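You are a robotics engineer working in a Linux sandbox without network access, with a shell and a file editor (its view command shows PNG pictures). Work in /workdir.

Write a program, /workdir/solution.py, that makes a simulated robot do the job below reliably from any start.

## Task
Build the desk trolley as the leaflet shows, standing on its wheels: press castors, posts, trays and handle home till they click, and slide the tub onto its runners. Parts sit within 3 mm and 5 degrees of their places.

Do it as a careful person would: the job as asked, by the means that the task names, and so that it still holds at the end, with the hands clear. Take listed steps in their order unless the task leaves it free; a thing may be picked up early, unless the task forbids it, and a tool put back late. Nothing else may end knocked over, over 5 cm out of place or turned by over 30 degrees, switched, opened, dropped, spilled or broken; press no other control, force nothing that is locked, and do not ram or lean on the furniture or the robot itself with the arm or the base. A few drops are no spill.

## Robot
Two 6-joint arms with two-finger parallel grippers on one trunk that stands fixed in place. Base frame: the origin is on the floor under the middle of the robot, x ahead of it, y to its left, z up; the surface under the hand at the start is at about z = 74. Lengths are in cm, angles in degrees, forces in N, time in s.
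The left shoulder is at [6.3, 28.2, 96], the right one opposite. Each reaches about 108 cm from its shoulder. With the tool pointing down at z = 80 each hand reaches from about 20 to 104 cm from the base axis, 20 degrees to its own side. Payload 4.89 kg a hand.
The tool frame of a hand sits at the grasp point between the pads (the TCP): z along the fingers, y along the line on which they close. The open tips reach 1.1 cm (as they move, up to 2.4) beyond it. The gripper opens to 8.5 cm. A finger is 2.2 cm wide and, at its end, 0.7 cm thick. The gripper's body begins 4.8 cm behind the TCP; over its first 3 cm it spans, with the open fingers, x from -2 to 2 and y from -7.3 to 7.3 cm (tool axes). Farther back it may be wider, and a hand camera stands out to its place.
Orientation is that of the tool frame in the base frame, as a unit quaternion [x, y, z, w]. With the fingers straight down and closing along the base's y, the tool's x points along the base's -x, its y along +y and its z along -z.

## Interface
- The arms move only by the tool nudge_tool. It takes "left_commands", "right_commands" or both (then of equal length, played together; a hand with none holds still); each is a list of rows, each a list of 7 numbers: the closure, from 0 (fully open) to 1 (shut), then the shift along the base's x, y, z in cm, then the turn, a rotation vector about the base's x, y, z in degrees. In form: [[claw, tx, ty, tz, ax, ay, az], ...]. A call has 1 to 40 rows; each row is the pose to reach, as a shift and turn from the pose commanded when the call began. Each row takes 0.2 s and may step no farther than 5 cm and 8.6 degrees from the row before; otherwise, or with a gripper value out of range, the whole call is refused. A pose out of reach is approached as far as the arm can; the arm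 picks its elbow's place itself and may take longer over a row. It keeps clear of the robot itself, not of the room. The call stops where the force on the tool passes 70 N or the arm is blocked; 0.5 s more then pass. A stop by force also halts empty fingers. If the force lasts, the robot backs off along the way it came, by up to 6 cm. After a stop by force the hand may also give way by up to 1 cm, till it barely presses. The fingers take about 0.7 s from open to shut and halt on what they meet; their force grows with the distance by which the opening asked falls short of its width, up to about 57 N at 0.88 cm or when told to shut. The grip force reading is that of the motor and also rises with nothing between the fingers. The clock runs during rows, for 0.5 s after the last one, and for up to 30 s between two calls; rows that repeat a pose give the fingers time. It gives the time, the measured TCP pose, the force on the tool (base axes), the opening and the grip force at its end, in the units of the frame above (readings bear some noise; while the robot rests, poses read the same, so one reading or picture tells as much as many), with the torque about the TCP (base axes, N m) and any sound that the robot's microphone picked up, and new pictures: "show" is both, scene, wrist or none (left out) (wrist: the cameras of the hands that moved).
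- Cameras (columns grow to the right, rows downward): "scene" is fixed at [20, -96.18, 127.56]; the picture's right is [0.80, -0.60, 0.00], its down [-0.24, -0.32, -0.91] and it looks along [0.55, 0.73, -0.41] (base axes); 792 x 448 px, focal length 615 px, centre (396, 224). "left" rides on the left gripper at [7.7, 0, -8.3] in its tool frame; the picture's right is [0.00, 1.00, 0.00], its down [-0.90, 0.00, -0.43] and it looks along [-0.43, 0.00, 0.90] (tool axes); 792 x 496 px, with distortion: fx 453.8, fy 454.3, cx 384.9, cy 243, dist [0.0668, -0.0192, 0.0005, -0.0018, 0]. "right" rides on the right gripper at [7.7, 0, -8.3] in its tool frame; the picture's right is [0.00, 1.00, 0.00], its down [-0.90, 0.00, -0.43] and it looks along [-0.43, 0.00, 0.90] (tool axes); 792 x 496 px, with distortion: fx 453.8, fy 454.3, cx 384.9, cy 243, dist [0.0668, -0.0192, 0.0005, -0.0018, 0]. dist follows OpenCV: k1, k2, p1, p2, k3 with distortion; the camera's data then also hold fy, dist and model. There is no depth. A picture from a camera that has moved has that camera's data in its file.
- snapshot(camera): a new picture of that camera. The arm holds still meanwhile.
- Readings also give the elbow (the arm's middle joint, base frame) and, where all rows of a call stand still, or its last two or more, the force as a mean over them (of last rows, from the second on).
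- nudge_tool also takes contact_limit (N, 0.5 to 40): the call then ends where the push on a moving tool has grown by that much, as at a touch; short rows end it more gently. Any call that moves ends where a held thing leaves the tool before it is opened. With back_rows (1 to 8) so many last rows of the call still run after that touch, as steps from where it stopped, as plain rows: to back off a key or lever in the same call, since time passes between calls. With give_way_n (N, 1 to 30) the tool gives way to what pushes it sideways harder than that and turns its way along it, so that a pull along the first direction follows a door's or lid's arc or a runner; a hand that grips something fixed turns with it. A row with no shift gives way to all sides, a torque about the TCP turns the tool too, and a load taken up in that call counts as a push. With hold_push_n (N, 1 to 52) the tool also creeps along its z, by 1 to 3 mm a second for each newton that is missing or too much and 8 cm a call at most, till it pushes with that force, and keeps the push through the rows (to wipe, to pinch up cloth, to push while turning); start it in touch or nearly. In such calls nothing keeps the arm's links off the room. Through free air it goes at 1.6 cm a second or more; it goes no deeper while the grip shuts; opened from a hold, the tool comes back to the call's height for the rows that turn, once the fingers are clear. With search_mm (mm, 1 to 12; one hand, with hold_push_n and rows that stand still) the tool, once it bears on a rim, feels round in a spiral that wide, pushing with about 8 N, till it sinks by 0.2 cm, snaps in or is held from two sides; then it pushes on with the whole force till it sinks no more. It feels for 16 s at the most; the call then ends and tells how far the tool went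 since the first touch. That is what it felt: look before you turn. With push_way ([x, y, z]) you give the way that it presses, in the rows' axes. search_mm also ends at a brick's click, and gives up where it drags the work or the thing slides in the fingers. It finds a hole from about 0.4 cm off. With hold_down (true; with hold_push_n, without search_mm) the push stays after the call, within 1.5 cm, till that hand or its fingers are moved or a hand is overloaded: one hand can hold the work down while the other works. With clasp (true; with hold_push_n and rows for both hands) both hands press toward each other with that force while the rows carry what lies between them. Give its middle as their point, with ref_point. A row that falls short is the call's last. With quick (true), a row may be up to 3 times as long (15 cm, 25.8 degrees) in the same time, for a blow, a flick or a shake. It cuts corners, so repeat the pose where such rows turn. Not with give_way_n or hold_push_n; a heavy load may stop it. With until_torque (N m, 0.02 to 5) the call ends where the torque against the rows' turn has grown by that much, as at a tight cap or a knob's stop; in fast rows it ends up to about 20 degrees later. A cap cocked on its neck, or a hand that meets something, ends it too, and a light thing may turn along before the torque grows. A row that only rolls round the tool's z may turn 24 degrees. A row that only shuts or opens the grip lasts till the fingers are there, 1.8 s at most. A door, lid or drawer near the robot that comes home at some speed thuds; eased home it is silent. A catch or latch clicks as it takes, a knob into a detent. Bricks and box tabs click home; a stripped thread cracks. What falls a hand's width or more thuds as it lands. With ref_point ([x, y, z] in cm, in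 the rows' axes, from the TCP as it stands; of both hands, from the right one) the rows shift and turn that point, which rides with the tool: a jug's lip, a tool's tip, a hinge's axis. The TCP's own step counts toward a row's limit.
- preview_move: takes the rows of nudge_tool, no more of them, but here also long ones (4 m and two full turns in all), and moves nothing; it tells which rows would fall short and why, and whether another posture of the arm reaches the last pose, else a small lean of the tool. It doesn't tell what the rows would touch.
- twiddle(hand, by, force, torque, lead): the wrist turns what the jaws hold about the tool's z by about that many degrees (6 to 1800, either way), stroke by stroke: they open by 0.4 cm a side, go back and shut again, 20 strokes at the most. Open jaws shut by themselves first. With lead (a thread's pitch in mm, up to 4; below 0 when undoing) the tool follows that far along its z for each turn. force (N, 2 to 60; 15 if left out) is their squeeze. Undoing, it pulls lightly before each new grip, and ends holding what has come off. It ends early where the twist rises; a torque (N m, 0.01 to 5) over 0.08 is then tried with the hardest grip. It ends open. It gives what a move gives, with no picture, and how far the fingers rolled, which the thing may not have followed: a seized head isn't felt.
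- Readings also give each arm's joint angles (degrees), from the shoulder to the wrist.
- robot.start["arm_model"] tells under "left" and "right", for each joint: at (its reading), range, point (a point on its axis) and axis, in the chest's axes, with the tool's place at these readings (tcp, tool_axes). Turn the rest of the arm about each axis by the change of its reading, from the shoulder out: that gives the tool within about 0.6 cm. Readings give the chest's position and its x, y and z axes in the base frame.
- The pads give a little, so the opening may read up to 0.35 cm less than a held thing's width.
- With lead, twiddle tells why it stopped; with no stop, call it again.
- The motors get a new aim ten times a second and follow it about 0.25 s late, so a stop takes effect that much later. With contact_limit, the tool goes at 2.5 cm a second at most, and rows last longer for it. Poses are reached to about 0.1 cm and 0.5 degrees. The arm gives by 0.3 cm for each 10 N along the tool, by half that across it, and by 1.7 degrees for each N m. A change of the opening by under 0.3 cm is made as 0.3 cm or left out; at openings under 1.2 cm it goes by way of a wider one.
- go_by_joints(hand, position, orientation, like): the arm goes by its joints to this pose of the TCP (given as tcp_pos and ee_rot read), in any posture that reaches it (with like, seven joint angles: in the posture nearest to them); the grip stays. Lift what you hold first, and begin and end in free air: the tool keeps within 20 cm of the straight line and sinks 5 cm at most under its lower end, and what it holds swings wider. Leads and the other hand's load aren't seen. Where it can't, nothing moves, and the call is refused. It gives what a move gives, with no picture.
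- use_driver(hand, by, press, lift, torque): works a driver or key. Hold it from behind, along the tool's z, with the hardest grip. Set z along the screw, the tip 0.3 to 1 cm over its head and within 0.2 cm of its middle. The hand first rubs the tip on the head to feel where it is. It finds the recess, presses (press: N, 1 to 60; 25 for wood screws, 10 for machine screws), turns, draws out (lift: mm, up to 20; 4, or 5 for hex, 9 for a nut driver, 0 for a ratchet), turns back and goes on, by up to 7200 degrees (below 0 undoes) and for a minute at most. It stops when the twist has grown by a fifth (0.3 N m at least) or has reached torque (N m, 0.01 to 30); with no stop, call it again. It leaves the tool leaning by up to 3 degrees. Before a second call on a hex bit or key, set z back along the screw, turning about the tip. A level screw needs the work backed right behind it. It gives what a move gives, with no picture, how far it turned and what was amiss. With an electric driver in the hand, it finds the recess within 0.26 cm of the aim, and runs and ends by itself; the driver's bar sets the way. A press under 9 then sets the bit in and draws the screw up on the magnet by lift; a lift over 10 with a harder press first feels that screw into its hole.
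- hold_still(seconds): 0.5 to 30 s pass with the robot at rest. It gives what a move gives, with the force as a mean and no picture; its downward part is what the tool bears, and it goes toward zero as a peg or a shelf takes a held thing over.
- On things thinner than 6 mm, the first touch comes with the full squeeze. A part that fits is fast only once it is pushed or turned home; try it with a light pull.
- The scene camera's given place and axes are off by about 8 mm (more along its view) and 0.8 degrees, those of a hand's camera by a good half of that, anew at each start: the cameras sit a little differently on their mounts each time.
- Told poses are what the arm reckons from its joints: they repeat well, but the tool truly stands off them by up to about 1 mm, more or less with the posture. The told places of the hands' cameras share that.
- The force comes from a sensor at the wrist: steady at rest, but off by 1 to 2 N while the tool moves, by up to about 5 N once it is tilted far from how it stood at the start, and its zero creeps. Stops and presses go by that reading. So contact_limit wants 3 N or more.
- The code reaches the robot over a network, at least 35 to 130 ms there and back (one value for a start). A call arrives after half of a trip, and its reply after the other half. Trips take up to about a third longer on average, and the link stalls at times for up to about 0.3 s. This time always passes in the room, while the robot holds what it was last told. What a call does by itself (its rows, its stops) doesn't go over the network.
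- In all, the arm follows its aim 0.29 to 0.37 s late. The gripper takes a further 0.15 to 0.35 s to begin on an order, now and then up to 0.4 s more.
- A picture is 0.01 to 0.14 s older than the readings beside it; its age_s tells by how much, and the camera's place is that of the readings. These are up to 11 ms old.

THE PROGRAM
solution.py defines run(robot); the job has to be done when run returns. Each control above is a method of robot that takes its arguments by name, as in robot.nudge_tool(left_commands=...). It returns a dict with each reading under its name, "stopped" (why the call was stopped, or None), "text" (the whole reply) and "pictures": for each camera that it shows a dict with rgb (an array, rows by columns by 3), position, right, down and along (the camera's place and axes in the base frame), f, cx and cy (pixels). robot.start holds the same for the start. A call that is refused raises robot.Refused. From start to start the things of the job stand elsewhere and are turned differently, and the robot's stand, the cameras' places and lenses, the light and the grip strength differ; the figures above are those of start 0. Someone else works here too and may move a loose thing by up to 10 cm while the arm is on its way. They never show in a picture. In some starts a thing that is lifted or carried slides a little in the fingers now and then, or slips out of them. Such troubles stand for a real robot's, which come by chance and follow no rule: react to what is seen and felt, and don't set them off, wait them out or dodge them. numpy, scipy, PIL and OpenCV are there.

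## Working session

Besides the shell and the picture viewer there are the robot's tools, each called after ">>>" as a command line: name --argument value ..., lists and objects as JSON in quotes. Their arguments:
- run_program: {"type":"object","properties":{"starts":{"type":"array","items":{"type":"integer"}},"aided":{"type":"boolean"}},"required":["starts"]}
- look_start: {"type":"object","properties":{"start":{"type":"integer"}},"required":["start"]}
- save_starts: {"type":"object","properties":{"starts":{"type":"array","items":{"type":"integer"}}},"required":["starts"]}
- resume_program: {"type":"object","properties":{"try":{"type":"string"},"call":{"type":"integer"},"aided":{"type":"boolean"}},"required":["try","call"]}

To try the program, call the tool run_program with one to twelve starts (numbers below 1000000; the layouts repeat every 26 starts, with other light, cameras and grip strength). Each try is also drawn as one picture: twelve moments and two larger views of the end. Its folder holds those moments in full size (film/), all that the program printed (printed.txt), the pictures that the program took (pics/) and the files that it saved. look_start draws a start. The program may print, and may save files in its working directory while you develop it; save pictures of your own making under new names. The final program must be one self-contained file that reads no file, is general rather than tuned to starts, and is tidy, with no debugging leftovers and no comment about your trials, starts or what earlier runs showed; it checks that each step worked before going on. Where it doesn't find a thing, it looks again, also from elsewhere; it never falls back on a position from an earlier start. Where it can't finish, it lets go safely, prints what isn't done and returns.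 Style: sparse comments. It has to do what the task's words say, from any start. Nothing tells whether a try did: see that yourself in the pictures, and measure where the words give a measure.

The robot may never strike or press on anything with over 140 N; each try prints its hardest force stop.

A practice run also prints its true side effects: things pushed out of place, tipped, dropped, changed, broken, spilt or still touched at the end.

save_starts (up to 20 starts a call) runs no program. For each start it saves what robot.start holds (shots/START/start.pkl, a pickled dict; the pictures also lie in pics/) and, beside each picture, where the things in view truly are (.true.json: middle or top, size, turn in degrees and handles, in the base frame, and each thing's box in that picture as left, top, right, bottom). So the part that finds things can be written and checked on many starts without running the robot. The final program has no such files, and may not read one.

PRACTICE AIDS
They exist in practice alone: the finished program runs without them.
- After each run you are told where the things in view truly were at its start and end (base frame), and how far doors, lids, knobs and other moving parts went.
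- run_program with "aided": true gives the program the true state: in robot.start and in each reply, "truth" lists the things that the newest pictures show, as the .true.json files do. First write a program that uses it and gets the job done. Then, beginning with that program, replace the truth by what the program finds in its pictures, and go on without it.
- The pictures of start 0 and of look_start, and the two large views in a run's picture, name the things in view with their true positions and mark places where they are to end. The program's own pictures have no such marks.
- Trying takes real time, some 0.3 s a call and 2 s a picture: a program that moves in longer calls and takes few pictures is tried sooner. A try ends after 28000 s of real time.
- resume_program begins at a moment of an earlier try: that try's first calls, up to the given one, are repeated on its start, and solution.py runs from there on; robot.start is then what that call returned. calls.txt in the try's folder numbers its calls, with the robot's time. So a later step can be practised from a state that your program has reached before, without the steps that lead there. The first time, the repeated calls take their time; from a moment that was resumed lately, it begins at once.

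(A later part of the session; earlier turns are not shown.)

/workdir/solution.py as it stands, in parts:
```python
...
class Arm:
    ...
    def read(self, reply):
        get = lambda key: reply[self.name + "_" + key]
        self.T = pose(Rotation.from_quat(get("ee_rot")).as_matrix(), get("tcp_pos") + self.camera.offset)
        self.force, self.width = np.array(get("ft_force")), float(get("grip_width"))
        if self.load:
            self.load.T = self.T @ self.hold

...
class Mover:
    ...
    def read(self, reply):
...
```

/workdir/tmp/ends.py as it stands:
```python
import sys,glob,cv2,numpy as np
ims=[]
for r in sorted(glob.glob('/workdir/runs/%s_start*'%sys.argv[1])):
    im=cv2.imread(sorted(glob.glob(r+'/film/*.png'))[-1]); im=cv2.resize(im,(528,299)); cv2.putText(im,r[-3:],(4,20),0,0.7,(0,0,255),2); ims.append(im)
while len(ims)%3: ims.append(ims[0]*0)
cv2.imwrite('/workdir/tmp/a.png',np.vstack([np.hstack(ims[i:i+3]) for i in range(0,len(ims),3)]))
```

View /workdir/tmp/a.png

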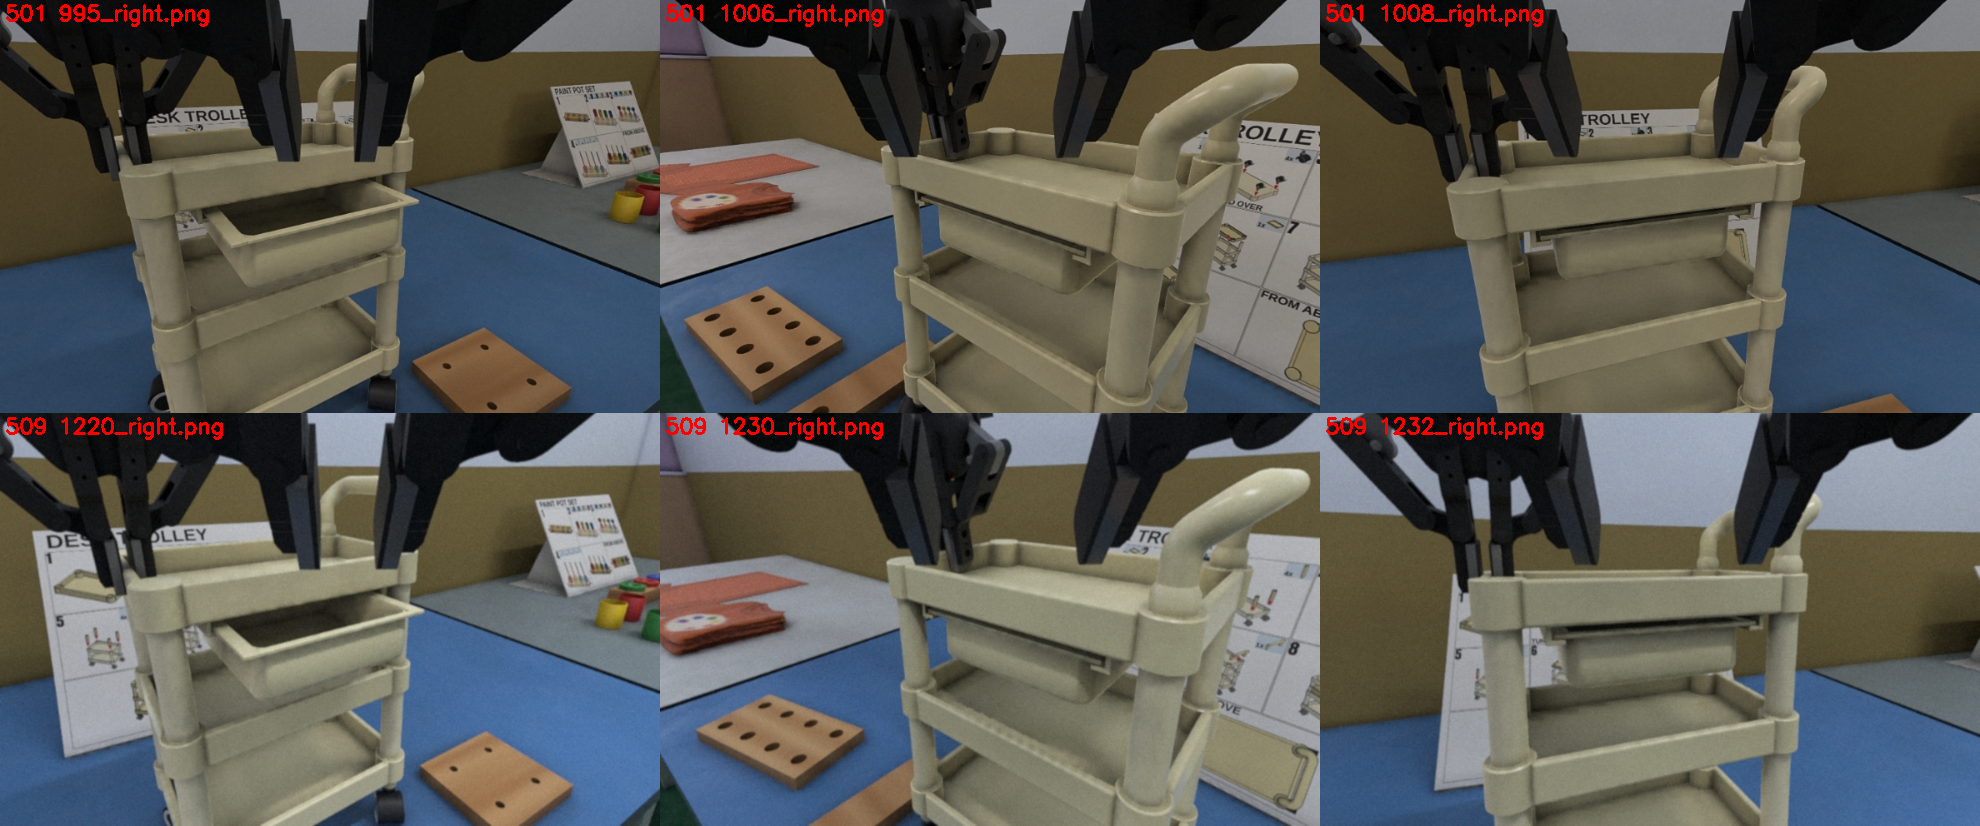

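View /workdir/tmp/b.png

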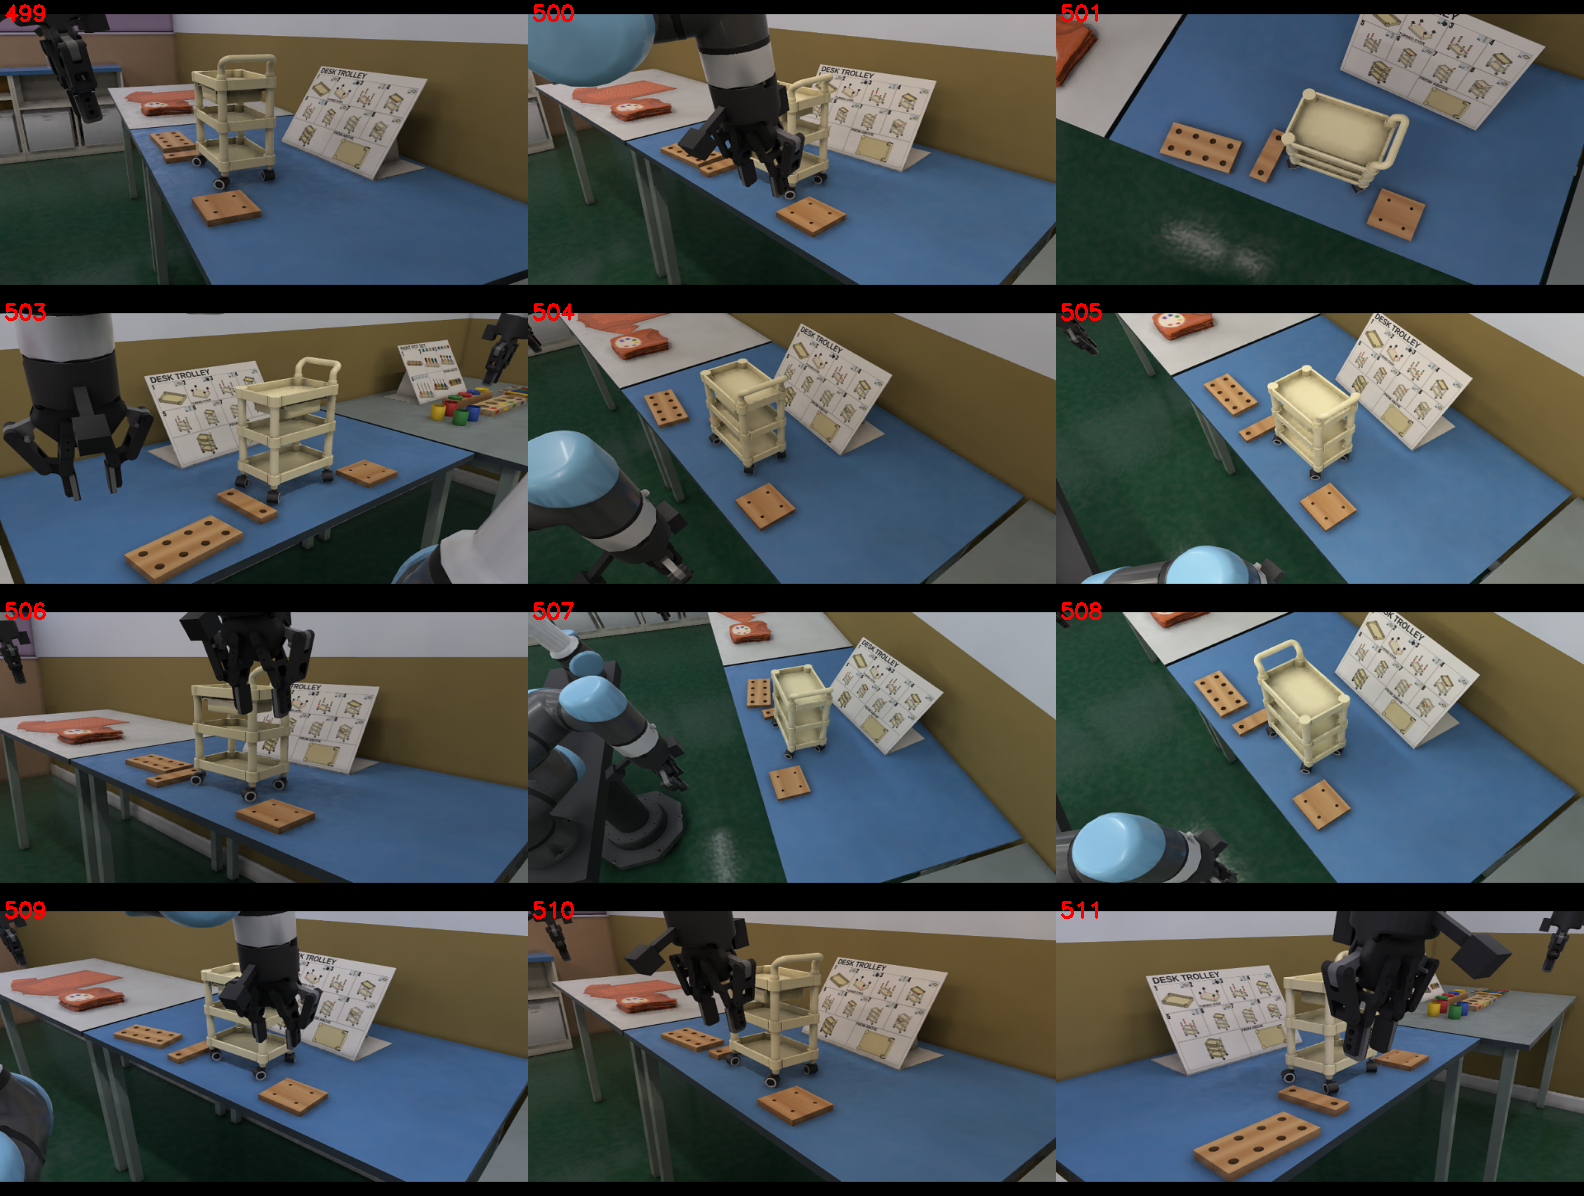

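>>> run_program --starts '[512,513,514,515,516,517,518,519,520,521,523,524]'

```text
start 512: the program ran to its end; ended at 1666 s after 914 calls; force stops 0; side effects: none; picture: runs/109_start512/film.png
truly, at the start (base frame, cm): desk trolley base middle [81.5, -11.5, 75.3], turned -90.0 degrees; small hanging tub middle [73.2, -50.0, 75.8], turned -88.0 degrees; small castor middle [79.3, -33.7, 74.7], turned -97.0 degrees; small castor middle [65.5, -13.0, 74.7], turned 63.0 degrees; small castor middle [63.9, -6.4, 74.7], turned 16.0 degrees; small castor middle [68.5, -20.6, 74.7], turned 92.0 degrees; short post middle [67.1, 28.2, 79.5], turned -100.0 degrees; short post middle [66.3, 23.2, 79.5], turned -100.0 degrees; short post middle [65.5, 18.3, 79.5], turned -100.0 degrees; short post middle [64.6, 13.4, 79.5], turned -100.0 degrees; desk trolley shelf middle [92.6, 24.6, 75.3], turned -149.0 degrees; desk trolley top middle [92.0, -49.7, 75.8], turned 79.0 degrees; small push handle middle [96.7, -10.6, 75.7], turned -163.0 degrees; short post middle [72.5, 27.3, 79.5], turned -100.0 degrees; short post middle [71.6, 22.3, 79.5], turned -100.0 degrees; short post middle [70.8, 17.4, 79.5], turned -100.0 degrees
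truly, at the end (base frame, cm): desk trolley base middle [79.2, -11.5, 80.4], turned 93.0 degrees; small hanging tub middle [79.1, -11.6, 97.0], turned -87.0 degrees; small castor middle [73.9, -21.0, 78.2], turned -128.0 degrees; small castor middle [73.1, -2.6, 78.2], turned 137.0 degrees; short post middle [73.1, -2.6, 85.4], turned -23.0 degrees; short post middle [73.9, -21.0, 85.4], turned -68.0 degrees; desk trolley shelf middle [79.2, -11.5, 90.5], turned -88.0 degrees; desk trolley top middle [79.2, -11.6, 100.1], turned -88.0 degrees; small push handle middle [79.6, -21.9, 104.4], turned -88.0 degrees; short post middle [84.5, -2.1, 95.5], turned -55.0 degrees; short post middle [84.5, -2.1, 85.4], turned -109.0 degrees; castor block middle [69.5, -32.0, 74.8], turned -90.0 degrees; post block middle [68.5, 20.3, 74.9], turned -100.0 degrees
truly, parts that move: small castor wheel turns from 0 (shut) to 360 (open) degrees: -0.2 at the start, -1 to 77.5 on the way, 61.1 at the end; small castor hood turns from 0 (shut) to 360 (open) degrees: 0 at the start, -116.2 to 108 on the way, -7 at the end
The trolley is built.

start 513: the program ran to its end; ended at 1993 s after 1103 calls; force stops 0; side effects: none; picture: runs/109_start513/film.png
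truly, at the start (base frame, cm): desk trolley base middle [81.5, -11.5, 75.3], turned -90.0 degrees; small hanging tub middle [69.4, -57.5, 75.8], turned 13.0 degrees; small castor middle [71.4, -46.4, 74.6], turned -30.0 degrees; small castor middle [63.0, -42.7, 74.7], turned 131.0 degrees; small castor middle [85.7, -31.9, 74.7], turned 105.0 degrees; small castor middle [69.3, -19.8, 74.7], turned -113.0 degrees; short post middle [67.7, 27.1, 79.5], turned -91.0 degrees; short post middle [67.6, 22.1, 79.5], turned -91.0 degrees; short post middle [67.5, 17.1, 79.5], turned -91.0 degrees; short post middle [67.4, 12.1, 79.5], turned -91.0 degrees; desk trolley shelf middle [97.8, 22.6, 75.3], turned 90.0 degrees; desk trolley top middle [87.8, -46.1, 75.8], turned 93.0 degrees; small push handle middle [83.9, 4.1, 75.7], turned -92.0 degrees; short post middle [73.1, 27.0, 79.5], turned -91.0 degrees; short post middle [73.0, 22.0, 79.5], turned -91.0 degrees; short post middle [72.9, 17.0, 79.5], turned -91.0 degrees
truly, at the end (base frame, cm): desk trolley base middle [79.3, -13.0, 80.4], turned 90.0 degrees; small hanging tub middle [79.3, -12.8, 97.0], turned 90.0 degrees; small castor middle [73.7, -22.2, 78.2], turned -128.0 degrees; small castor middle [73.6, -3.8, 78.2], turned 136.0 degrees; short post middle [73.6, -3.8, 95.5], turned -71.0 degrees; short post middle [73.6, -22.2, 95.5], turned -20.0 degrees; short post middle [73.6, -3.8, 85.4], turned 29.0 degrees; short post middle [73.7, -22.2, 85.4], turned -29.0 degrees; desk trolley shelf middle [79.3, -13.0, 90.5], turned 90.0 degrees; desk trolley top middle [79.3, -13.0, 100.1], turned -90.0 degrees; small push handle middle [79.4, -23.4, 104.4], turned -90.0 degrees; short post middle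 [85.0, -3.7, 95.5], turned -74.0 degrees; short post middle [85.0, -3.7, 85.4], turned -91.0 degrees; castor block middle [69.5, -32.0, 74.8], turned -90.0 degrees
truly, parts that move: small castor hood turns from 0 (shut) to 360 (open) degrees: 0 at the start, -141.9 to 111 on the way, -49.5 at the end; small castor wheel turns from 0 (shut) to 360 (open) degrees: -0.6 at the start, -1 to 77.3 on the way, 55.5 at the end
the fingers missed the castor
the castor didn't click home
The trolley is built.

start 514: the program ran to its end; ended at 1373 s after 787 calls; force stops 0; side effects: none; picture: runs/109_start514/film.png
truly, at the start (base frame, cm): desk trolley base middle [76.5, -11.5, 75.3], turned -90.0 degrees; small hanging tub middle [66.3, -52.5, 75.8], turned 91.0 degrees; small castor middle [59.5, -41.2, 74.7], turned -6.0 degrees; small castor middle [65.8, -12.7, 74.7], turned -162.0 degrees; small castor middle [59.8, -15.8, 74.7], turned 167.0 degrees; small castor middle [69.3, -41.3, 74.7], turned 175.0 degrees; short post middle [59.7, 27.4, 79.5], turned -84.0 degrees; short post middle [60.1, 22.4, 79.5], turned -84.0 degrees; short post middle [60.6, 17.4, 79.5], turned -84.0 degrees; short post middle [61.1, 12.4, 79.5], turned -84.0 degrees; desk trolley shelf middle [91.8, 31.9, 75.3], turned -159.0 degrees; desk trolley top middle [88.8, -51.1, 75.8], turned -13.0 degrees; small push handle middle [85.5, 12.0, 75.7], turned -56.0 degrees; short post middle [65.0, 27.9, 79.5], turned -84.0 degrees; short post middle [65.5, 22.9, 79.5], turned -84.0 degrees; short post middle [66.0, 17.9, 79.5], turned -84.0 degrees
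truly, at the end (base frame, cm): desk trolley base middle [73.8, -12.1, 80.4], turned 91.0 degrees; small hanging tub middle [73.8, -12.1, 97.0], turned 91.0 degrees; small castor middle [67.9, -3.0, 78.2], turned 131.0 degrees; small castor middle [68.2, -21.4, 78.2], turned -133.0 degrees; short post middle [67.9, -3.0, 95.5], turned 158.0 degrees; short post middle [68.2, -21.4, 95.5], turned 20.0 degrees; short post middle [67.9, -3.0, 85.4], turned 52.0 degrees; short post middle [68.2, -21.4, 85.4], turned -157.0 degrees; desk trolley shelf middle [73.8, -12.1, 90.5], turned -89.0 degrees; desk trolley top middle [73.8, -12.1, 100.1], turned -89.0 degrees; small push handle middle [73.9, -22.5, 104.4], turned -89.0 degrees; short post middle [79.6, -21.2, 95.5], turned -159.0 degrees; short post middle [79.6, -21.2, 85.4], turned 172.0 degrees; castor block middle [64.5, -32.0, 74.8], turned -90.0 degrees; post block middle [63.1, 20.2, 74.9], turned -84.0 degrees; small castor hood middle [67.9, -20.7, 76.2], turned to 111.1 degrees (shut 0.0, open 360.0)
truly, parts that move: small castor hood turns from 0 (shut) to 360 (open) degrees: 111.1 at the start, 111.1 to 111.1 on the way, 111.1 at the end
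The trolley is built.

start 515: the program ran to its end; ended at 1687 s after 926 calls; force stops 0; side effects: none; picture: runs/109_start515/film.png
truly, at the start (base frame, cm): desk trolley base middle [86.5, -21.5, 75.3], turned -90.0 degrees; small hanging tub middle [78.6, -57.2, 75.8], turned 92.0 degrees; small castor middle [84.0, -43.9, 74.7], turned 122.0 degrees; small castor middle [97.5, -14.0, 74.7], turned -35.0 degrees; small castor middle [88.1, -39.6, 74.7], turned -134.0 degrees; small castor middle [68.7, -20.1, 74.7], turned 91.0 degrees; short post middle [74.6, 20.9, 79.5], turned -95.0 degrees; short post middle [74.2, 15.9, 79.5], turned -95.0 degrees; short post middle [73.8, 11.0, 79.5], turned -95.0 degrees; short post middle [73.3, 6.0, 79.5], turned -95.0 degrees; desk trolley shelf middle [91.6, 15.0, 75.3], turned -92.0 degrees; desk trolley top middle [101.5, -51.2, 75.8], turned -64.0 degrees; small push handle middle [86.5, -5.7, 75.9], turned 96.0 degrees; short post middle [80.0, 20.5, 79.5], turned -95.0 degrees; short post middle [79.6, 15.5, 79.5], turned -95.0 degrees; short post middle [79.1, 10.5, 79.5], turned -95.0 degrees
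truly, at the end (base frame, cm): desk trolley base middle [83.9, -21.5, 80.4], turned 91.0 degrees; small hanging tub middle [83.9, -21.6, 97.0], turned 92.0 degrees; small castor middle [78.0, -12.4, 78.2], turned 134.0 degrees; short post middle [78.0, -12.4, 95.5], turned -17.0 degrees; short post middle [78.4, -30.8, 95.5], turned -79.0 degrees; short post middle [78.0, -12.4, 85.4], turned 99.0 degrees; short post middle [78.4, -30.8, 85.4], turned -5.0 degrees; desk trolley shelf middle [83.9, -21.5, 90.5], turned -89.0 degrees; desk trolley top middle [83.9, -21.5, 100.1], turned -89.0 degrees; small push handle middle [84.1, -31.9, 104.4], turned -89.0 degrees; short post middle [89.8, -30.6, 95.5], turned -19.0 degrees; short post middle [89.8, -30.6, 85.4], turned -5.0 degrees; castor block middle [74.5, -42.0, 74.8], turned -90.0 degrees
the fingers missed the castor
The trolley is built.

start 516: the program ran to its end; ended at 1650 s after 922 calls; force stops 0; side effects: none; picture: runs/109_start516/film.png
truly, at the start (base frame, cm): desk trolley base middle [76.5, -16.5, 75.3], turned -90.0 degrees; small hanging tub middle [66.3, -62.2, 75.8], turned -152.0 degrees; small castor middle [62.6, -23.1, 74.7], turned 59.0 degrees; small castor middle [61.0, -27.6, 74.7], turned -142.0 degrees; small castor middle [57.3, -47.7, 74.7], turned -103.0 degrees; small castor middle [58.2, -1.4, 74.7], turned -70.0 degrees; short post middle [62.6, 28.5, 79.5], turned -89.0 degrees; short post middle [62.7, 23.5, 79.5], turned -89.0 degrees; short post middle [62.7, 18.5, 79.5], turned -89.0 degrees; short post middle [62.8, 13.5, 79.5], turned -89.0 degrees; desk trolley shelf middle [85.6, 21.6, 75.3], turned 117.0 degrees; desk trolley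 top middle [91.8, -54.3, 75.8], turned 83.0 degrees; small push handle middle [76.1, -0.9, 78.3], turned -86.0 degrees; short post middle [68.0, 28.6, 79.5], turned -89.0 degrees; short post middle [68.1, 23.6, 79.5], turned -89.0 degrees; short post middle [68.1, 18.6, 79.5], turned -89.0 degrees
truly, at the end (base frame, cm): desk trolley base middle [74.3, -16.3, 80.4], turned 91.0 degrees; small hanging tub middle [74.2, -16.2, 97.0], turned 91.0 degrees; small castor middle [68.6, -25.6, 78.2], turned -129.0 degrees; small castor middle [68.5, -7.2, 78.2], turned 129.0 degrees; short post middle [68.5, -7.2, 95.5], turned -104.0 degrees; short post middle [68.6, -25.6, 95.5], turned 46.0 degrees; short post middle [68.5, -7.2, 85.4], turned 47.0 degrees; short post middle [68.6, -25.6, 85.4], turned 78.0 degrees; desk trolley shelf middle [74.3, -16.3, 90.5], turned -90.0 degrees; desk trolley top middle [74.3, -16.3, 100.1], turned -89.0 degrees; small push handle middle [74.4, -26.7, 104.4], turned -89.0 degrees; short post middle [80.0, -25.5, 95.5], turned 33.0 degrees; short post middle [79.9, -7.1, 85.4], turned -88.0 degrees; short post middle [80.0, -25.5, 85.4], turned -117.0 degrees; castor block middle [64.5, -37.1, 74.8], turned -90.0 degrees; small castor hood middle [68.0, -25.2, 76.2], turned to 83.4 degrees (shut 0.0, open 360.0)
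truly, parts that move: small castor wheel turns from 0 (shut) to 360 (open) degrees: -1 at the start, -1 to 86 on the way, 29.1 at the end; small castor hood turns from 0 (shut) to 360 (open) degrees: 0 at the start, -154.1 to 104.3 on the way, 83.4 at the end; small castor hood turns from 0 (shut) to 360 (open) degrees: 0.4 at the start, 0.4 to 0.4 on the way, 0.4 at the end; small castor hood turns from 0 (shut) to 360 (open) degrees: 101.6 at the start, 101.6 to 101.6 on the way, 101.6 at the end; small castor hood turns from 0 (shut) to 360 (open) degrees: 3.2 at the start, 3.2 to 3.2 on the way, 3.2 at the end; small castor hood turns from 0 (shut) to 360 (open) degrees: 104.2 at the start, 101 to 104.2 on the way, 101 at the end; small castor hood turns from 0 (shut) to 360 (open) degrees: 3 at the start, 3 to 3 on the way, 3 at the end; small castor hood turns from 0 (shut) to 360 (open) degrees: 2.1 at the start, 2.1 to 2.1 on the way, 2.1 at the end
the tub is not where it was
The trolley is built.

start 517: the program ran to its end; ended at 1640 s after 909 calls; force stops 0; side effects: none; picture: runs/109_start517/film.png
truly, at the start (base frame, cm): desk trolley base middle [86.5, -21.5, 75.3], turned -90.0 degrees; small hanging tub middle [88.9, -67.5, 75.8], turned -9.0 degrees; small castor middle [93.1, -48.3, 74.7], turned 156.0 degrees; small castor middle [89.3, -37.2, 74.7], turned -61.0 degrees; small castor middle [71.0, -22.7, 74.7], turned 36.0 degrees; small castor middle [98.1, -36.1, 74.7], turned -30.0 degrees; short post middle [76.6, 17.6, 79.5], turned -88.0 degrees; short post middle [76.8, 12.6, 79.5], turned -88.0 degrees; short post middle [76.9, 7.6, 79.5], turned -88.0 degrees; short post middle [77.0, 2.6,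 79.5], turned -88.0 degrees; desk trolley shelf middle [98.5, 17.3, 75.3], turned 77.0 degrees; desk trolley top middle [109.0, -49.5, 75.8], turned -89.0 degrees; small push handle middle [100.8, -15.7, 75.7], turned -151.0 degrees; short post middle [82.0, 17.8, 79.5], turned -88.0 degrees; short post middle [82.2, 12.8, 79.5], turned -88.0 degrees; short post middle [82.3, 7.8, 79.5], turned -88.0 degrees
truly, at the end (base frame, cm): desk trolley base middle [83.9, -21.2, 80.4], turned 91.0 degrees; small hanging tub middle [83.9, -21.0, 97.0], turned 91.0 degrees; small castor middle [78.1, -12.1, 78.2], turned 141.0 degrees; short post middle [78.1, -12.1, 95.5], turned -74.0 degrees; short post middle [78.4, -30.5, 95.5], turned 29.0 degrees; short post middle [78.1, -12.1, 85.4], turned -24.0 degrees; short post middle [78.4, -30.5, 85.4], turned -73.0 degrees; desk trolley shelf middle [83.9, -21.2, 90.5], turned 91.0 degrees; desk trolley top middle [83.9, -21.2, 100.1], turned -89.0 degrees; small push handle middle [84.1, -31.6, 104.4], turned -89.0 degrees; short post middle [89.8, -30.3, 95.5], turned -11.0 degrees; short post middle [89.8, -30.3, 85.4], turned 75.0 degrees; castor block middle [74.5, -42.0, 74.8], turned -90.0 degrees
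the fingers missed the castor
The trolley is built.

start 518: the program ran to its end; ended at 1584 s after 874 calls; force stops 0; side effects: none; picture: runs/109_start518/film.png
truly, at the start (base frame, cm): desk trolley base middle [76.5, -1.5, 75.3], turned -90.0 degrees; small hanging tub middle [65.2, -46.6, 75.8], turned -174.0 degrees; small castor middle [65.5, -4.9, 74.7], turned -74.0 degrees; small castor middle [59.2, -3.9, 74.7], turned -77.0 degrees; small castor middle [70.9, -31.7, 74.6], turned 98.0 degrees; small castor middle [62.6, -11.1, 74.7], turned 86.0 degrees; short post middle [61.3, 43.1, 79.5], turned -84.0 degrees; short post middle [61.8, 38.2, 79.5], turned -84.0 degrees; short post middle [62.3, 33.2, 79.5], turned -84.0 degrees; short post middle [62.8, 28.2, 79.5], turned -84.0 degrees; desk trolley shelf middle [89.7, 28.2, 75.3], turned 134.0 degrees; desk trolley top middle [85.4, -31.3, 75.8], turned -93.0 degrees; small push handle middle [67.6, 19.3, 78.3], turned -87.0 degrees; short post middle [66.7, 43.7, 79.5], turned -84.0 degrees; short post middle [67.2, 38.7, 79.5], turned -84.0 degrees; short post middle [67.7, 33.7, 79.5], turned -84.0 degrees
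truly, at the end (base frame, cm): desk trolley base middle [74.0, 0.7, 80.4], turned 89.0 degrees; small hanging tub middle [73.9, 0.8, 97.0], turned -91.0 degrees; small castor middle [79.5, -8.6, 78.2], turned -45.0 degrees; small castor middle [68.1, -8.4, 78.2], turned -125.0 degrees; short post middle [68.5, 10.0, 95.5], turned -25.0 degrees; short post middle [79.9, 9.7, 95.5], turned -130.0 degrees; short post middle [68.5, 10.0, 85.4], turned -132.0 degrees; short post middle [79.9, 9.8, 85.4], turned -69.0 degrees; desk trolley shelf middle [74.0, 0.7, 90.5], turned 89.0 degrees; desk trolley top middle [74.0, 0.7, 100.1], turned -91.0 degrees; small push handle middle [73.7, -9.7, 104.4], turned -91.0 degrees; short post middle [68.1, -8.4, 95.5], turned 112.0 degrees; short post middle [79.4, -8.7, 95.5], turned 154.0 degrees; short post middle [68.1, -8.4, 85.4], turned -145.0 degrees; short post middle [79.5, -8.6, 85.4], turned -71.0 degrees; post block middle [64.8, 36.0, 74.9], turned -84.0 degrees
truly, parts that move: small castor hood turns from 0 (shut) to 360 (open) degrees: -0.1 at the start, -136.3 to 130.8 on the way, -56.8 at the end; small castor wheel turns from 0 (shut) to 360 (open) degrees: -20.7 at the start, -20.7 to 120.3 on the way, 58.5 at the end; small castor hood turns from 0 (shut) to 360 (open) degrees: -125.5 at the start, -125.7 to -125.5 on the way, -125.7 at the end; small castor hood turns from 0 (shut) to 360 (open) degrees: 127.6 at the start, 126.1 to 128.8 on the way, 128.8 at the end; small castor hood turns from 0 (shut) to 360 (open) degrees: -126.8 at the start, -131.5 to -126.8 on the way, -131.5 at the end; small castor hood turns from 0 (shut) to 360 (open) degrees: 125.6 at the start, 125.6 to 126 on the way, 126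 at the end; small castor hood turns from 0 (shut) to 360 (open) degrees: -133.2 at the start, -133.2 to -133.2 on the way, -133.2 at the end; small castor hood turns from 0 (shut) to 360 (open) degrees: 123 at the start, 122.7 to 123.2 on the way, 122.7 at the end
the shelf slipped out of the fingers
The trolley is built.

start 519: the program ran to its end; ended at 1961 s after 1089 calls; force stops 0; side effects: none; picture: runs/109_start519/film.png
truly, at the start (base frame, cm): desk trolley base middle [86.5, -16.5, 75.3], turned -90.0 degrees; small hanging tub middle [76.7, -53.6, 75.8], turned 10.0 degrees; small castor middle [71.2, -20.8, 74.7], turned -144.0 degrees; small castor middle [98.4, -11.3, 74.7], turned -15.0 degrees; small castor middle [67.3, -24.7, 74.7], turned 133.0 degrees; small castor middle [96.8, -31.2, 74.7], turned -28.0 degrees; short post middle [76.3, 29.3, 79.5], turned -100.0 degrees; short post middle [75.5, 24.4, 79.5], turned -100.0 degrees; short post middle [74.6, 19.4, 79.5], turned -100.0 degrees; short post middle [73.8, 14.5, 79.5], turned -100.0 degrees; desk trolley shelf middle [98.9, 17.8, 75.3], turned -177.0 degrees; desk trolley top middle [100.5, -53.6, 75.8], turned -50.0 degrees; small push handle middle [72.4, -7.9, 75.7], turned 45.0 degrees; short post middle [81.6, 28.4, 79.5], turned -100.0 degrees; short post middle [80.8, 23.5, 79.5], turned -100.0 degrees; short post middle [80.0, 18.5, 79.5], turned -100.0 degrees
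truly, at the end (base frame, cm): desk trolley base middle [85.7, -11.5, 80.4], turned 89.0 degrees; small hanging tub middle [85.6, -11.5, 97.0], turned 89.0 degrees; short post middle [80.1, -2.2, 95.5], turned 93.0 degrees; short post middle [91.2, -20.8, 95.5], turned -27.0 degrees; short post middle [80.1, -2.2, 85.4], turned -25.0 degrees; short post middle [79.8, -20.6, 85.4], turned -100.0 degrees; desk trolley shelf middle [85.7, -11.5, 90.5], turned 89.0 degrees; desk trolley top middle [85.7, -11.5, 100.1], turned -91.0 degrees; small push handle middle [85.5, -21.9, 104.4], turned -91.0 degrees; short post middle [79.8, -20.6, 95.5], turned -85.0 degrees; short post middle [91.2, -20.8, 85.4], turned -55.0 degrees; castor block middle [74.5, -37.0, 74.8], turned -90.0 degrees
the post slipped out of the fingers
there is no free way for the arm
the handle or the trolley is not where it was
The trolley is built.

start 520: the program ran to its end; ended at 1420 s after 793 calls; force stops 0; side effects: none; picture: runs/109_start520/film.png
truly, at the start (base frame, cm): desk trolley base middle [81.5, -11.5, 75.3], turned -90.0 degrees; small hanging tub middle [68.2, -46.8, 75.8], turned -91.0 degrees; small castor middle [65.5, -22.8, 74.7], turned -5.0 degrees; small castor middle [68.9, -17.8, 74.7], turned -5.0 degrees; small castor middle [84.4, -33.4, 74.7], turned 143.0 degrees; small castor middle [63.6, -16.3, 74.7], turned -46.0 degrees; short post middle [64.3, 33.3, 79.5], turned -92.0 degrees; short post middle [64.1, 28.3, 79.5], turned -92.0 degrees; short post middle [63.9, 23.3, 79.5], turned -92.0 degrees; short post middle [63.7, 18.3, 79.5], turned -92.0 degrees; desk trolley shelf middle [92.6, 27.0, 75.3], turned -26.0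 degrees; desk trolley top middle [93.9, -50.8, 75.8], turned 162.0 degrees; small push handle middle [74.6, 7.1, 78.3], turned -94.0 degrees; short post middle [69.7, 33.1, 79.5], turned -92.0 degrees; short post middle [69.5, 28.1, 79.5], turned -92.0 degrees; short post middle [69.3, 23.1, 79.5], turned -92.0 degrees
truly, at the end (base frame, cm): desk trolley base middle [78.9, -10.9, 80.4], turned 91.0 degrees; small hanging tub middle [78.9, -11.0, 97.0], turned -89.0 degrees; small castor middle [73.4, -20.3, 78.2], turned -131.0 degrees; small castor middle [73.0, -1.9, 78.2], turned 134.0 degrees; short post middle [73.0, -1.9, 95.5], turned -18.0 degrees; short post middle [73.4, -20.3, 95.5], turned 73.0 degrees; short post middle [73.0, -1.9, 85.4], turned -121.0 degrees; short post middle [73.4, -20.3, 85.4], turned 120.0 degrees; desk trolley shelf middle [78.9, -10.9, 90.5], turned -89.0 degrees; desk trolley top middle [78.9, -10.9, 100.1], turned -89.0 degrees; small push handle middle [79.1, -21.3, 104.4], turned -89.0 degrees; short post middle [84.8, -20.0, 95.5], turned -32.0 degrees; short post middle [84.8, -20.0, 85.4], turned -135.0 degrees; castor block middle [69.5, -32.0, 74.8], turned -90.0 degrees; post block middle [66.7, 25.7, 74.9], turned -92.0 degrees
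The trolley is built.

start 521: the program ran to its end; ended at 1578 s after 885 calls; force stops 0; side effects: none; picture: runs/109_start521/film.png
truly, at the start (base frame, cm): desk trolley base middle [86.5, -11.5, 75.3], turned -90.0 degrees; small hanging tub middle [78.9, -60.9, 75.8], turned 1.0 degrees; small castor middle [74.2, -17.1, 74.7], turned -139.0 degrees; small castor middle [70.7, -10.1, 74.7], turned 41.0 degrees; short post middle [72.2, 31.8, 79.5], turned -80.0 degrees; short post middle [73.0, 26.9, 79.5], turned -80.0 degrees; short post middle [73.9, 22.0, 79.5], turned -80.0 degrees; short post middle [74.7, 17.0, 79.5], turned -80.0 degrees; desk trolley shelf middle [95.5, 31.6, 75.3], turned -105.0 degrees; desk trolley top middle [97.8, -44.2, 75.8], turned -81.0 degrees; small push handle middle [99.2, -0.3, 75.7], turned 176.0 degrees; short post middle [77.5, 32.7, 79.5], turned -80.0 degrees; short post middle [78.3, 27.8, 79.5], turned -80.0 degrees; short post middle [79.2, 22.9, 79.5], turned -80.0 degrees; short post middle [80.0, 18.0, 79.5], turned -80.0 degrees; small castor wheel middle [72.1, -18.8, 75.7], turned to -0.2 degrees (shut 0.0, open 360.0)
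truly, at the end (base frame, cm): desk trolley base middle [84.2, -11.3, 80.4], turned 92.0 degrees; small hanging tub middle [84.3, -11.4, 97.0], turned -89.0 degrees; small castor middle [78.3, -2.3, 78.2], turned 137.0 degrees; short post middle [78.3, -2.3, 95.5], turned 115.0 degrees; short post middle [78.3, -2.3, 85.4], turned -62.0 degrees; desk trolley shelf middle [84.2, -11.3, 90.5], turned -88.0 degrees; desk trolley top middle [84.2, -11.3, 100.1], turned -88.0 degrees; small push handle middle [84.5, -21.7, 104.4], turned -88.0 degrees; short post middle [78.8, -20.7, 95.5], turned 100.0 degrees; castor block middle [74.5, -32.0, 74.8], turned -90.0 degrees
truly, parts that move: small castor wheel turns from 0 (shut) to 360 (open) degrees: -0.2 at the start, -9.7 to 87.1 on the way, -9.7 at the end; small castor hood turns from 0 (shut) to 360 (open) degrees: 0 at the start, -138.1 to 100.5 on the way, 67.8 at the end
The trolley is built.

start 523: the program ran to its end; ended at 1430 s after 850 calls; force stops 0; side effects: none; picture: runs/109_start523/film.png
truly, at the start (base frame, cm): desk trolley base middle [81.5, -6.5, 75.3], turned -90.0 degrees; small hanging tub middle [69.8, -50.0, 75.8], turned 84.0 degrees; small castor middle [63.5, -6.1, 74.7], turned 136.0 degrees; small castor middle [69.2, -17.7, 74.7], turned -13.0 degrees; small castor middle [94.4, -25.0, 74.7], turned -105.0 degrees; short post middle [66.6, 38.8, 79.5], turned -96.0 degrees; short post middle [66.1, 33.8, 79.5], turned -96.0 degrees; short post middle [65.5, 28.9, 79.5], turned -96.0 degrees; short post middle [64.9, 23.9, 79.5], turned -96.0 degrees; desk trolley shelf middle [91.0, 33.7, 75.3], turned -139.0 degrees; desk trolley top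 middle [92.1, -41.1, 75.8], turned -17.0 degrees; small push handle middle [95.2, 1.0, 75.7], turned 163.0 degrees; short post middle [72.0, 38.2, 79.5], turned -96.0 degrees; short post middle [71.4, 33.2, 79.5], turned -96.0 degrees; short post middle [70.9, 28.3, 79.5], turned -96.0 degrees; short post middle [70.3, 23.3, 79.5], turned -96.0 degrees
truly, at the end (base frame, cm): desk trolley base middle [79.1, -6.9, 80.4], turned 92.0 degrees; small hanging tub middle [79.0, -6.8, 97.0], turned 92.0 degrees; small castor middle [73.0, 2.1, 78.2], turned 139.0 degrees; small castor middle [73.8, -16.3, 78.2], turned -131.0 degrees; short post middle [73.0, 2.1, 95.5], turned 86.0 degrees; short post middle [85.1, -15.9, 95.5], turned -20.0 degrees; short post middle [73.0, 2.1, 85.4], turned -35.0 degrees; short post middle [73.8, -16.3, 85.4], turned -171.0 degrees; desk trolley shelf middle [79.1, -6.9, 90.5], turned -88.0 degrees; desk trolley top middle [79.1, -6.9, 100.1], turned -88.0 degrees; small push handle middle [79.5, -17.3, 104.4], turned -88.0 degrees; short post middle [84.4, 2.5, 95.5], turned -63.0 degrees; short post middle [73.7, -16.3, 95.5], turned -98.0 degrees; short post middle [84.4, 2.5, 85.4], turned 56.0 degrees; short post middle [85.1, -15.9, 85.4], turned 159.0 degrees; post block middle [68.4, 31.0, 74.9], turned -97.0 degrees
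truly, parts that move: small castor wheel turns from 0 (shut) to 360 (open) degrees: -1 at the start, -1.8 to 110.2 on the way, 82 at the end; small castor hood turns from 0 (shut) to 360 (open) degrees: 16.1 at the start, -149 to 117.7 on the way, 28.6 at the end; small castor hood turns from 0 (shut) to 360 (open) degrees: 117.8 at the start, 115.2 to 117.8 on the way, 115.6 at the end; small castor hood turns from 0 (shut) to 360 (open) degrees: 13.9 at the start, 13.9 to 16.6 on the way, 16.6 at the end; small castor hood turns from 0 (shut) to 360 (open) degrees: 117.7 at the start, 117.2 to 117.7 on the way, 117.2 at the end; small castor hood turns from 0 (shut) to 360 (open) degrees: 11.6 at the start, 11.6 to 13.8 on the way, 13.8 at the end; small castor hood turns from 0 (shut) to 360 (open) degrees: -14.9 at the start, -29.8 to -14.9 on the way, -29.8 at the end; small castor hood turns from 0 (shut) to 360 (open) degrees: -108.3 at the start, -109.5 to -108.3 on the way, -109.5 at the end
The trolley is built.

start 524: the program ran to its end; ended at 1697 s after 946 calls; force stops 0; side effects: none; picture: runs/109_start524/film.png
truly, at the start (base frame, cm): desk trolley base middle [76.5, -1.5, 75.3], turned -90.0 degrees; small hanging tub middle [69.4, -39.2, 75.8], turned 93.0 degrees; small castor middle [58.8, 4.9, 74.7], turned -106.0 degrees; small castor middle [76.0, -18.6, 74.7], turned 54.0 degrees; small castor middle [91.6, -7.5, 74.7], turned 40.0 degrees; small castor middle [58.3, -4.7, 74.7], turned 152.0 degrees; short post middle [59.6, 39.0, 79.5], turned -87.0 degrees; short post middle [59.8, 34.0, 79.5], turned -87.0 degrees; short post middle [60.1, 29.0, 79.5], turned -87.0 degrees; short post middle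 [60.3, 24.0, 79.5], turned -87.0 degrees; desk trolley shelf middle [84.4, 31.8, 75.3], turned 38.0 degrees; desk trolley top middle [86.9, -33.7, 75.8], turned -92.0 degrees; small push handle middle [66.5, 13.5, 78.3], turned -90.0 degrees; short post middle [65.0, 39.2, 79.5], turned -87.0 degrees; short post middle [65.2, 34.2, 79.5], turned -87.0 degrees; short post middle [65.5, 29.2, 79.5], turned -87.0 degrees
truly, at the end (base frame, cm): desk trolley base middle [73.8, -2.5, 80.4], turned 88.0 degrees; small hanging tub middle [73.7, -2.4, 97.0], turned 89.0 degrees; small castor middle [79.2, -11.9, 78.2], turned -45.0 degrees; small castor middle [67.8, -11.5, 78.2], turned -137.0 degrees; short post middle [68.4, 6.9, 95.5], turned -15.0 degrees; short post middle [67.8, -11.5, 95.5], turned -39.0 degrees; short post middle [68.4, 6.9, 85.4], turned -43.0 degrees; short post middle [67.8, -11.5, 85.4], turned 134.0 degrees; desk trolley shelf middle [73.8, -2.5, 90.5], turned 88.0 degrees; desk trolley top middle [73.8, -2.5, 100.1], turned -92.0 degrees; small push handle middle [73.5, -12.9, 104.4], turned -92.0 degrees; short post middle [79.8, 6.5, 95.5], turned -8.0 degrees; short post middle [79.2, -11.9, 95.5], turned -60.0 degrees; short post middle [79.8, 6.5, 85.4], turned -106.0 degrees; short post middle [79.2, -11.9, 85.4], turned -60.0 degrees; post block middle [62.6, 31.6, 74.9], turned -87.0 degrees
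the castor is not where it was
the post slipped out of the fingers
The trolley is built.
```

```bash
cd /workdir && cmp solution.py tmp/final_108.py && echo same; ls; ls -d __pycache__ 2>/dev/null; wc -l solution.py; python3 -B -c "import ast;ast.parse(open('solution.py').read());print('parses')"; grep -n "open(\|pickle\|truth\|imwrite\|\.save(" solution.py | head; python3 -B tmp/ends.py 109
```

```text
same
dev
pics
runs
shots
solution.py
src
start0
tmp
3020 solution.py
parses
```

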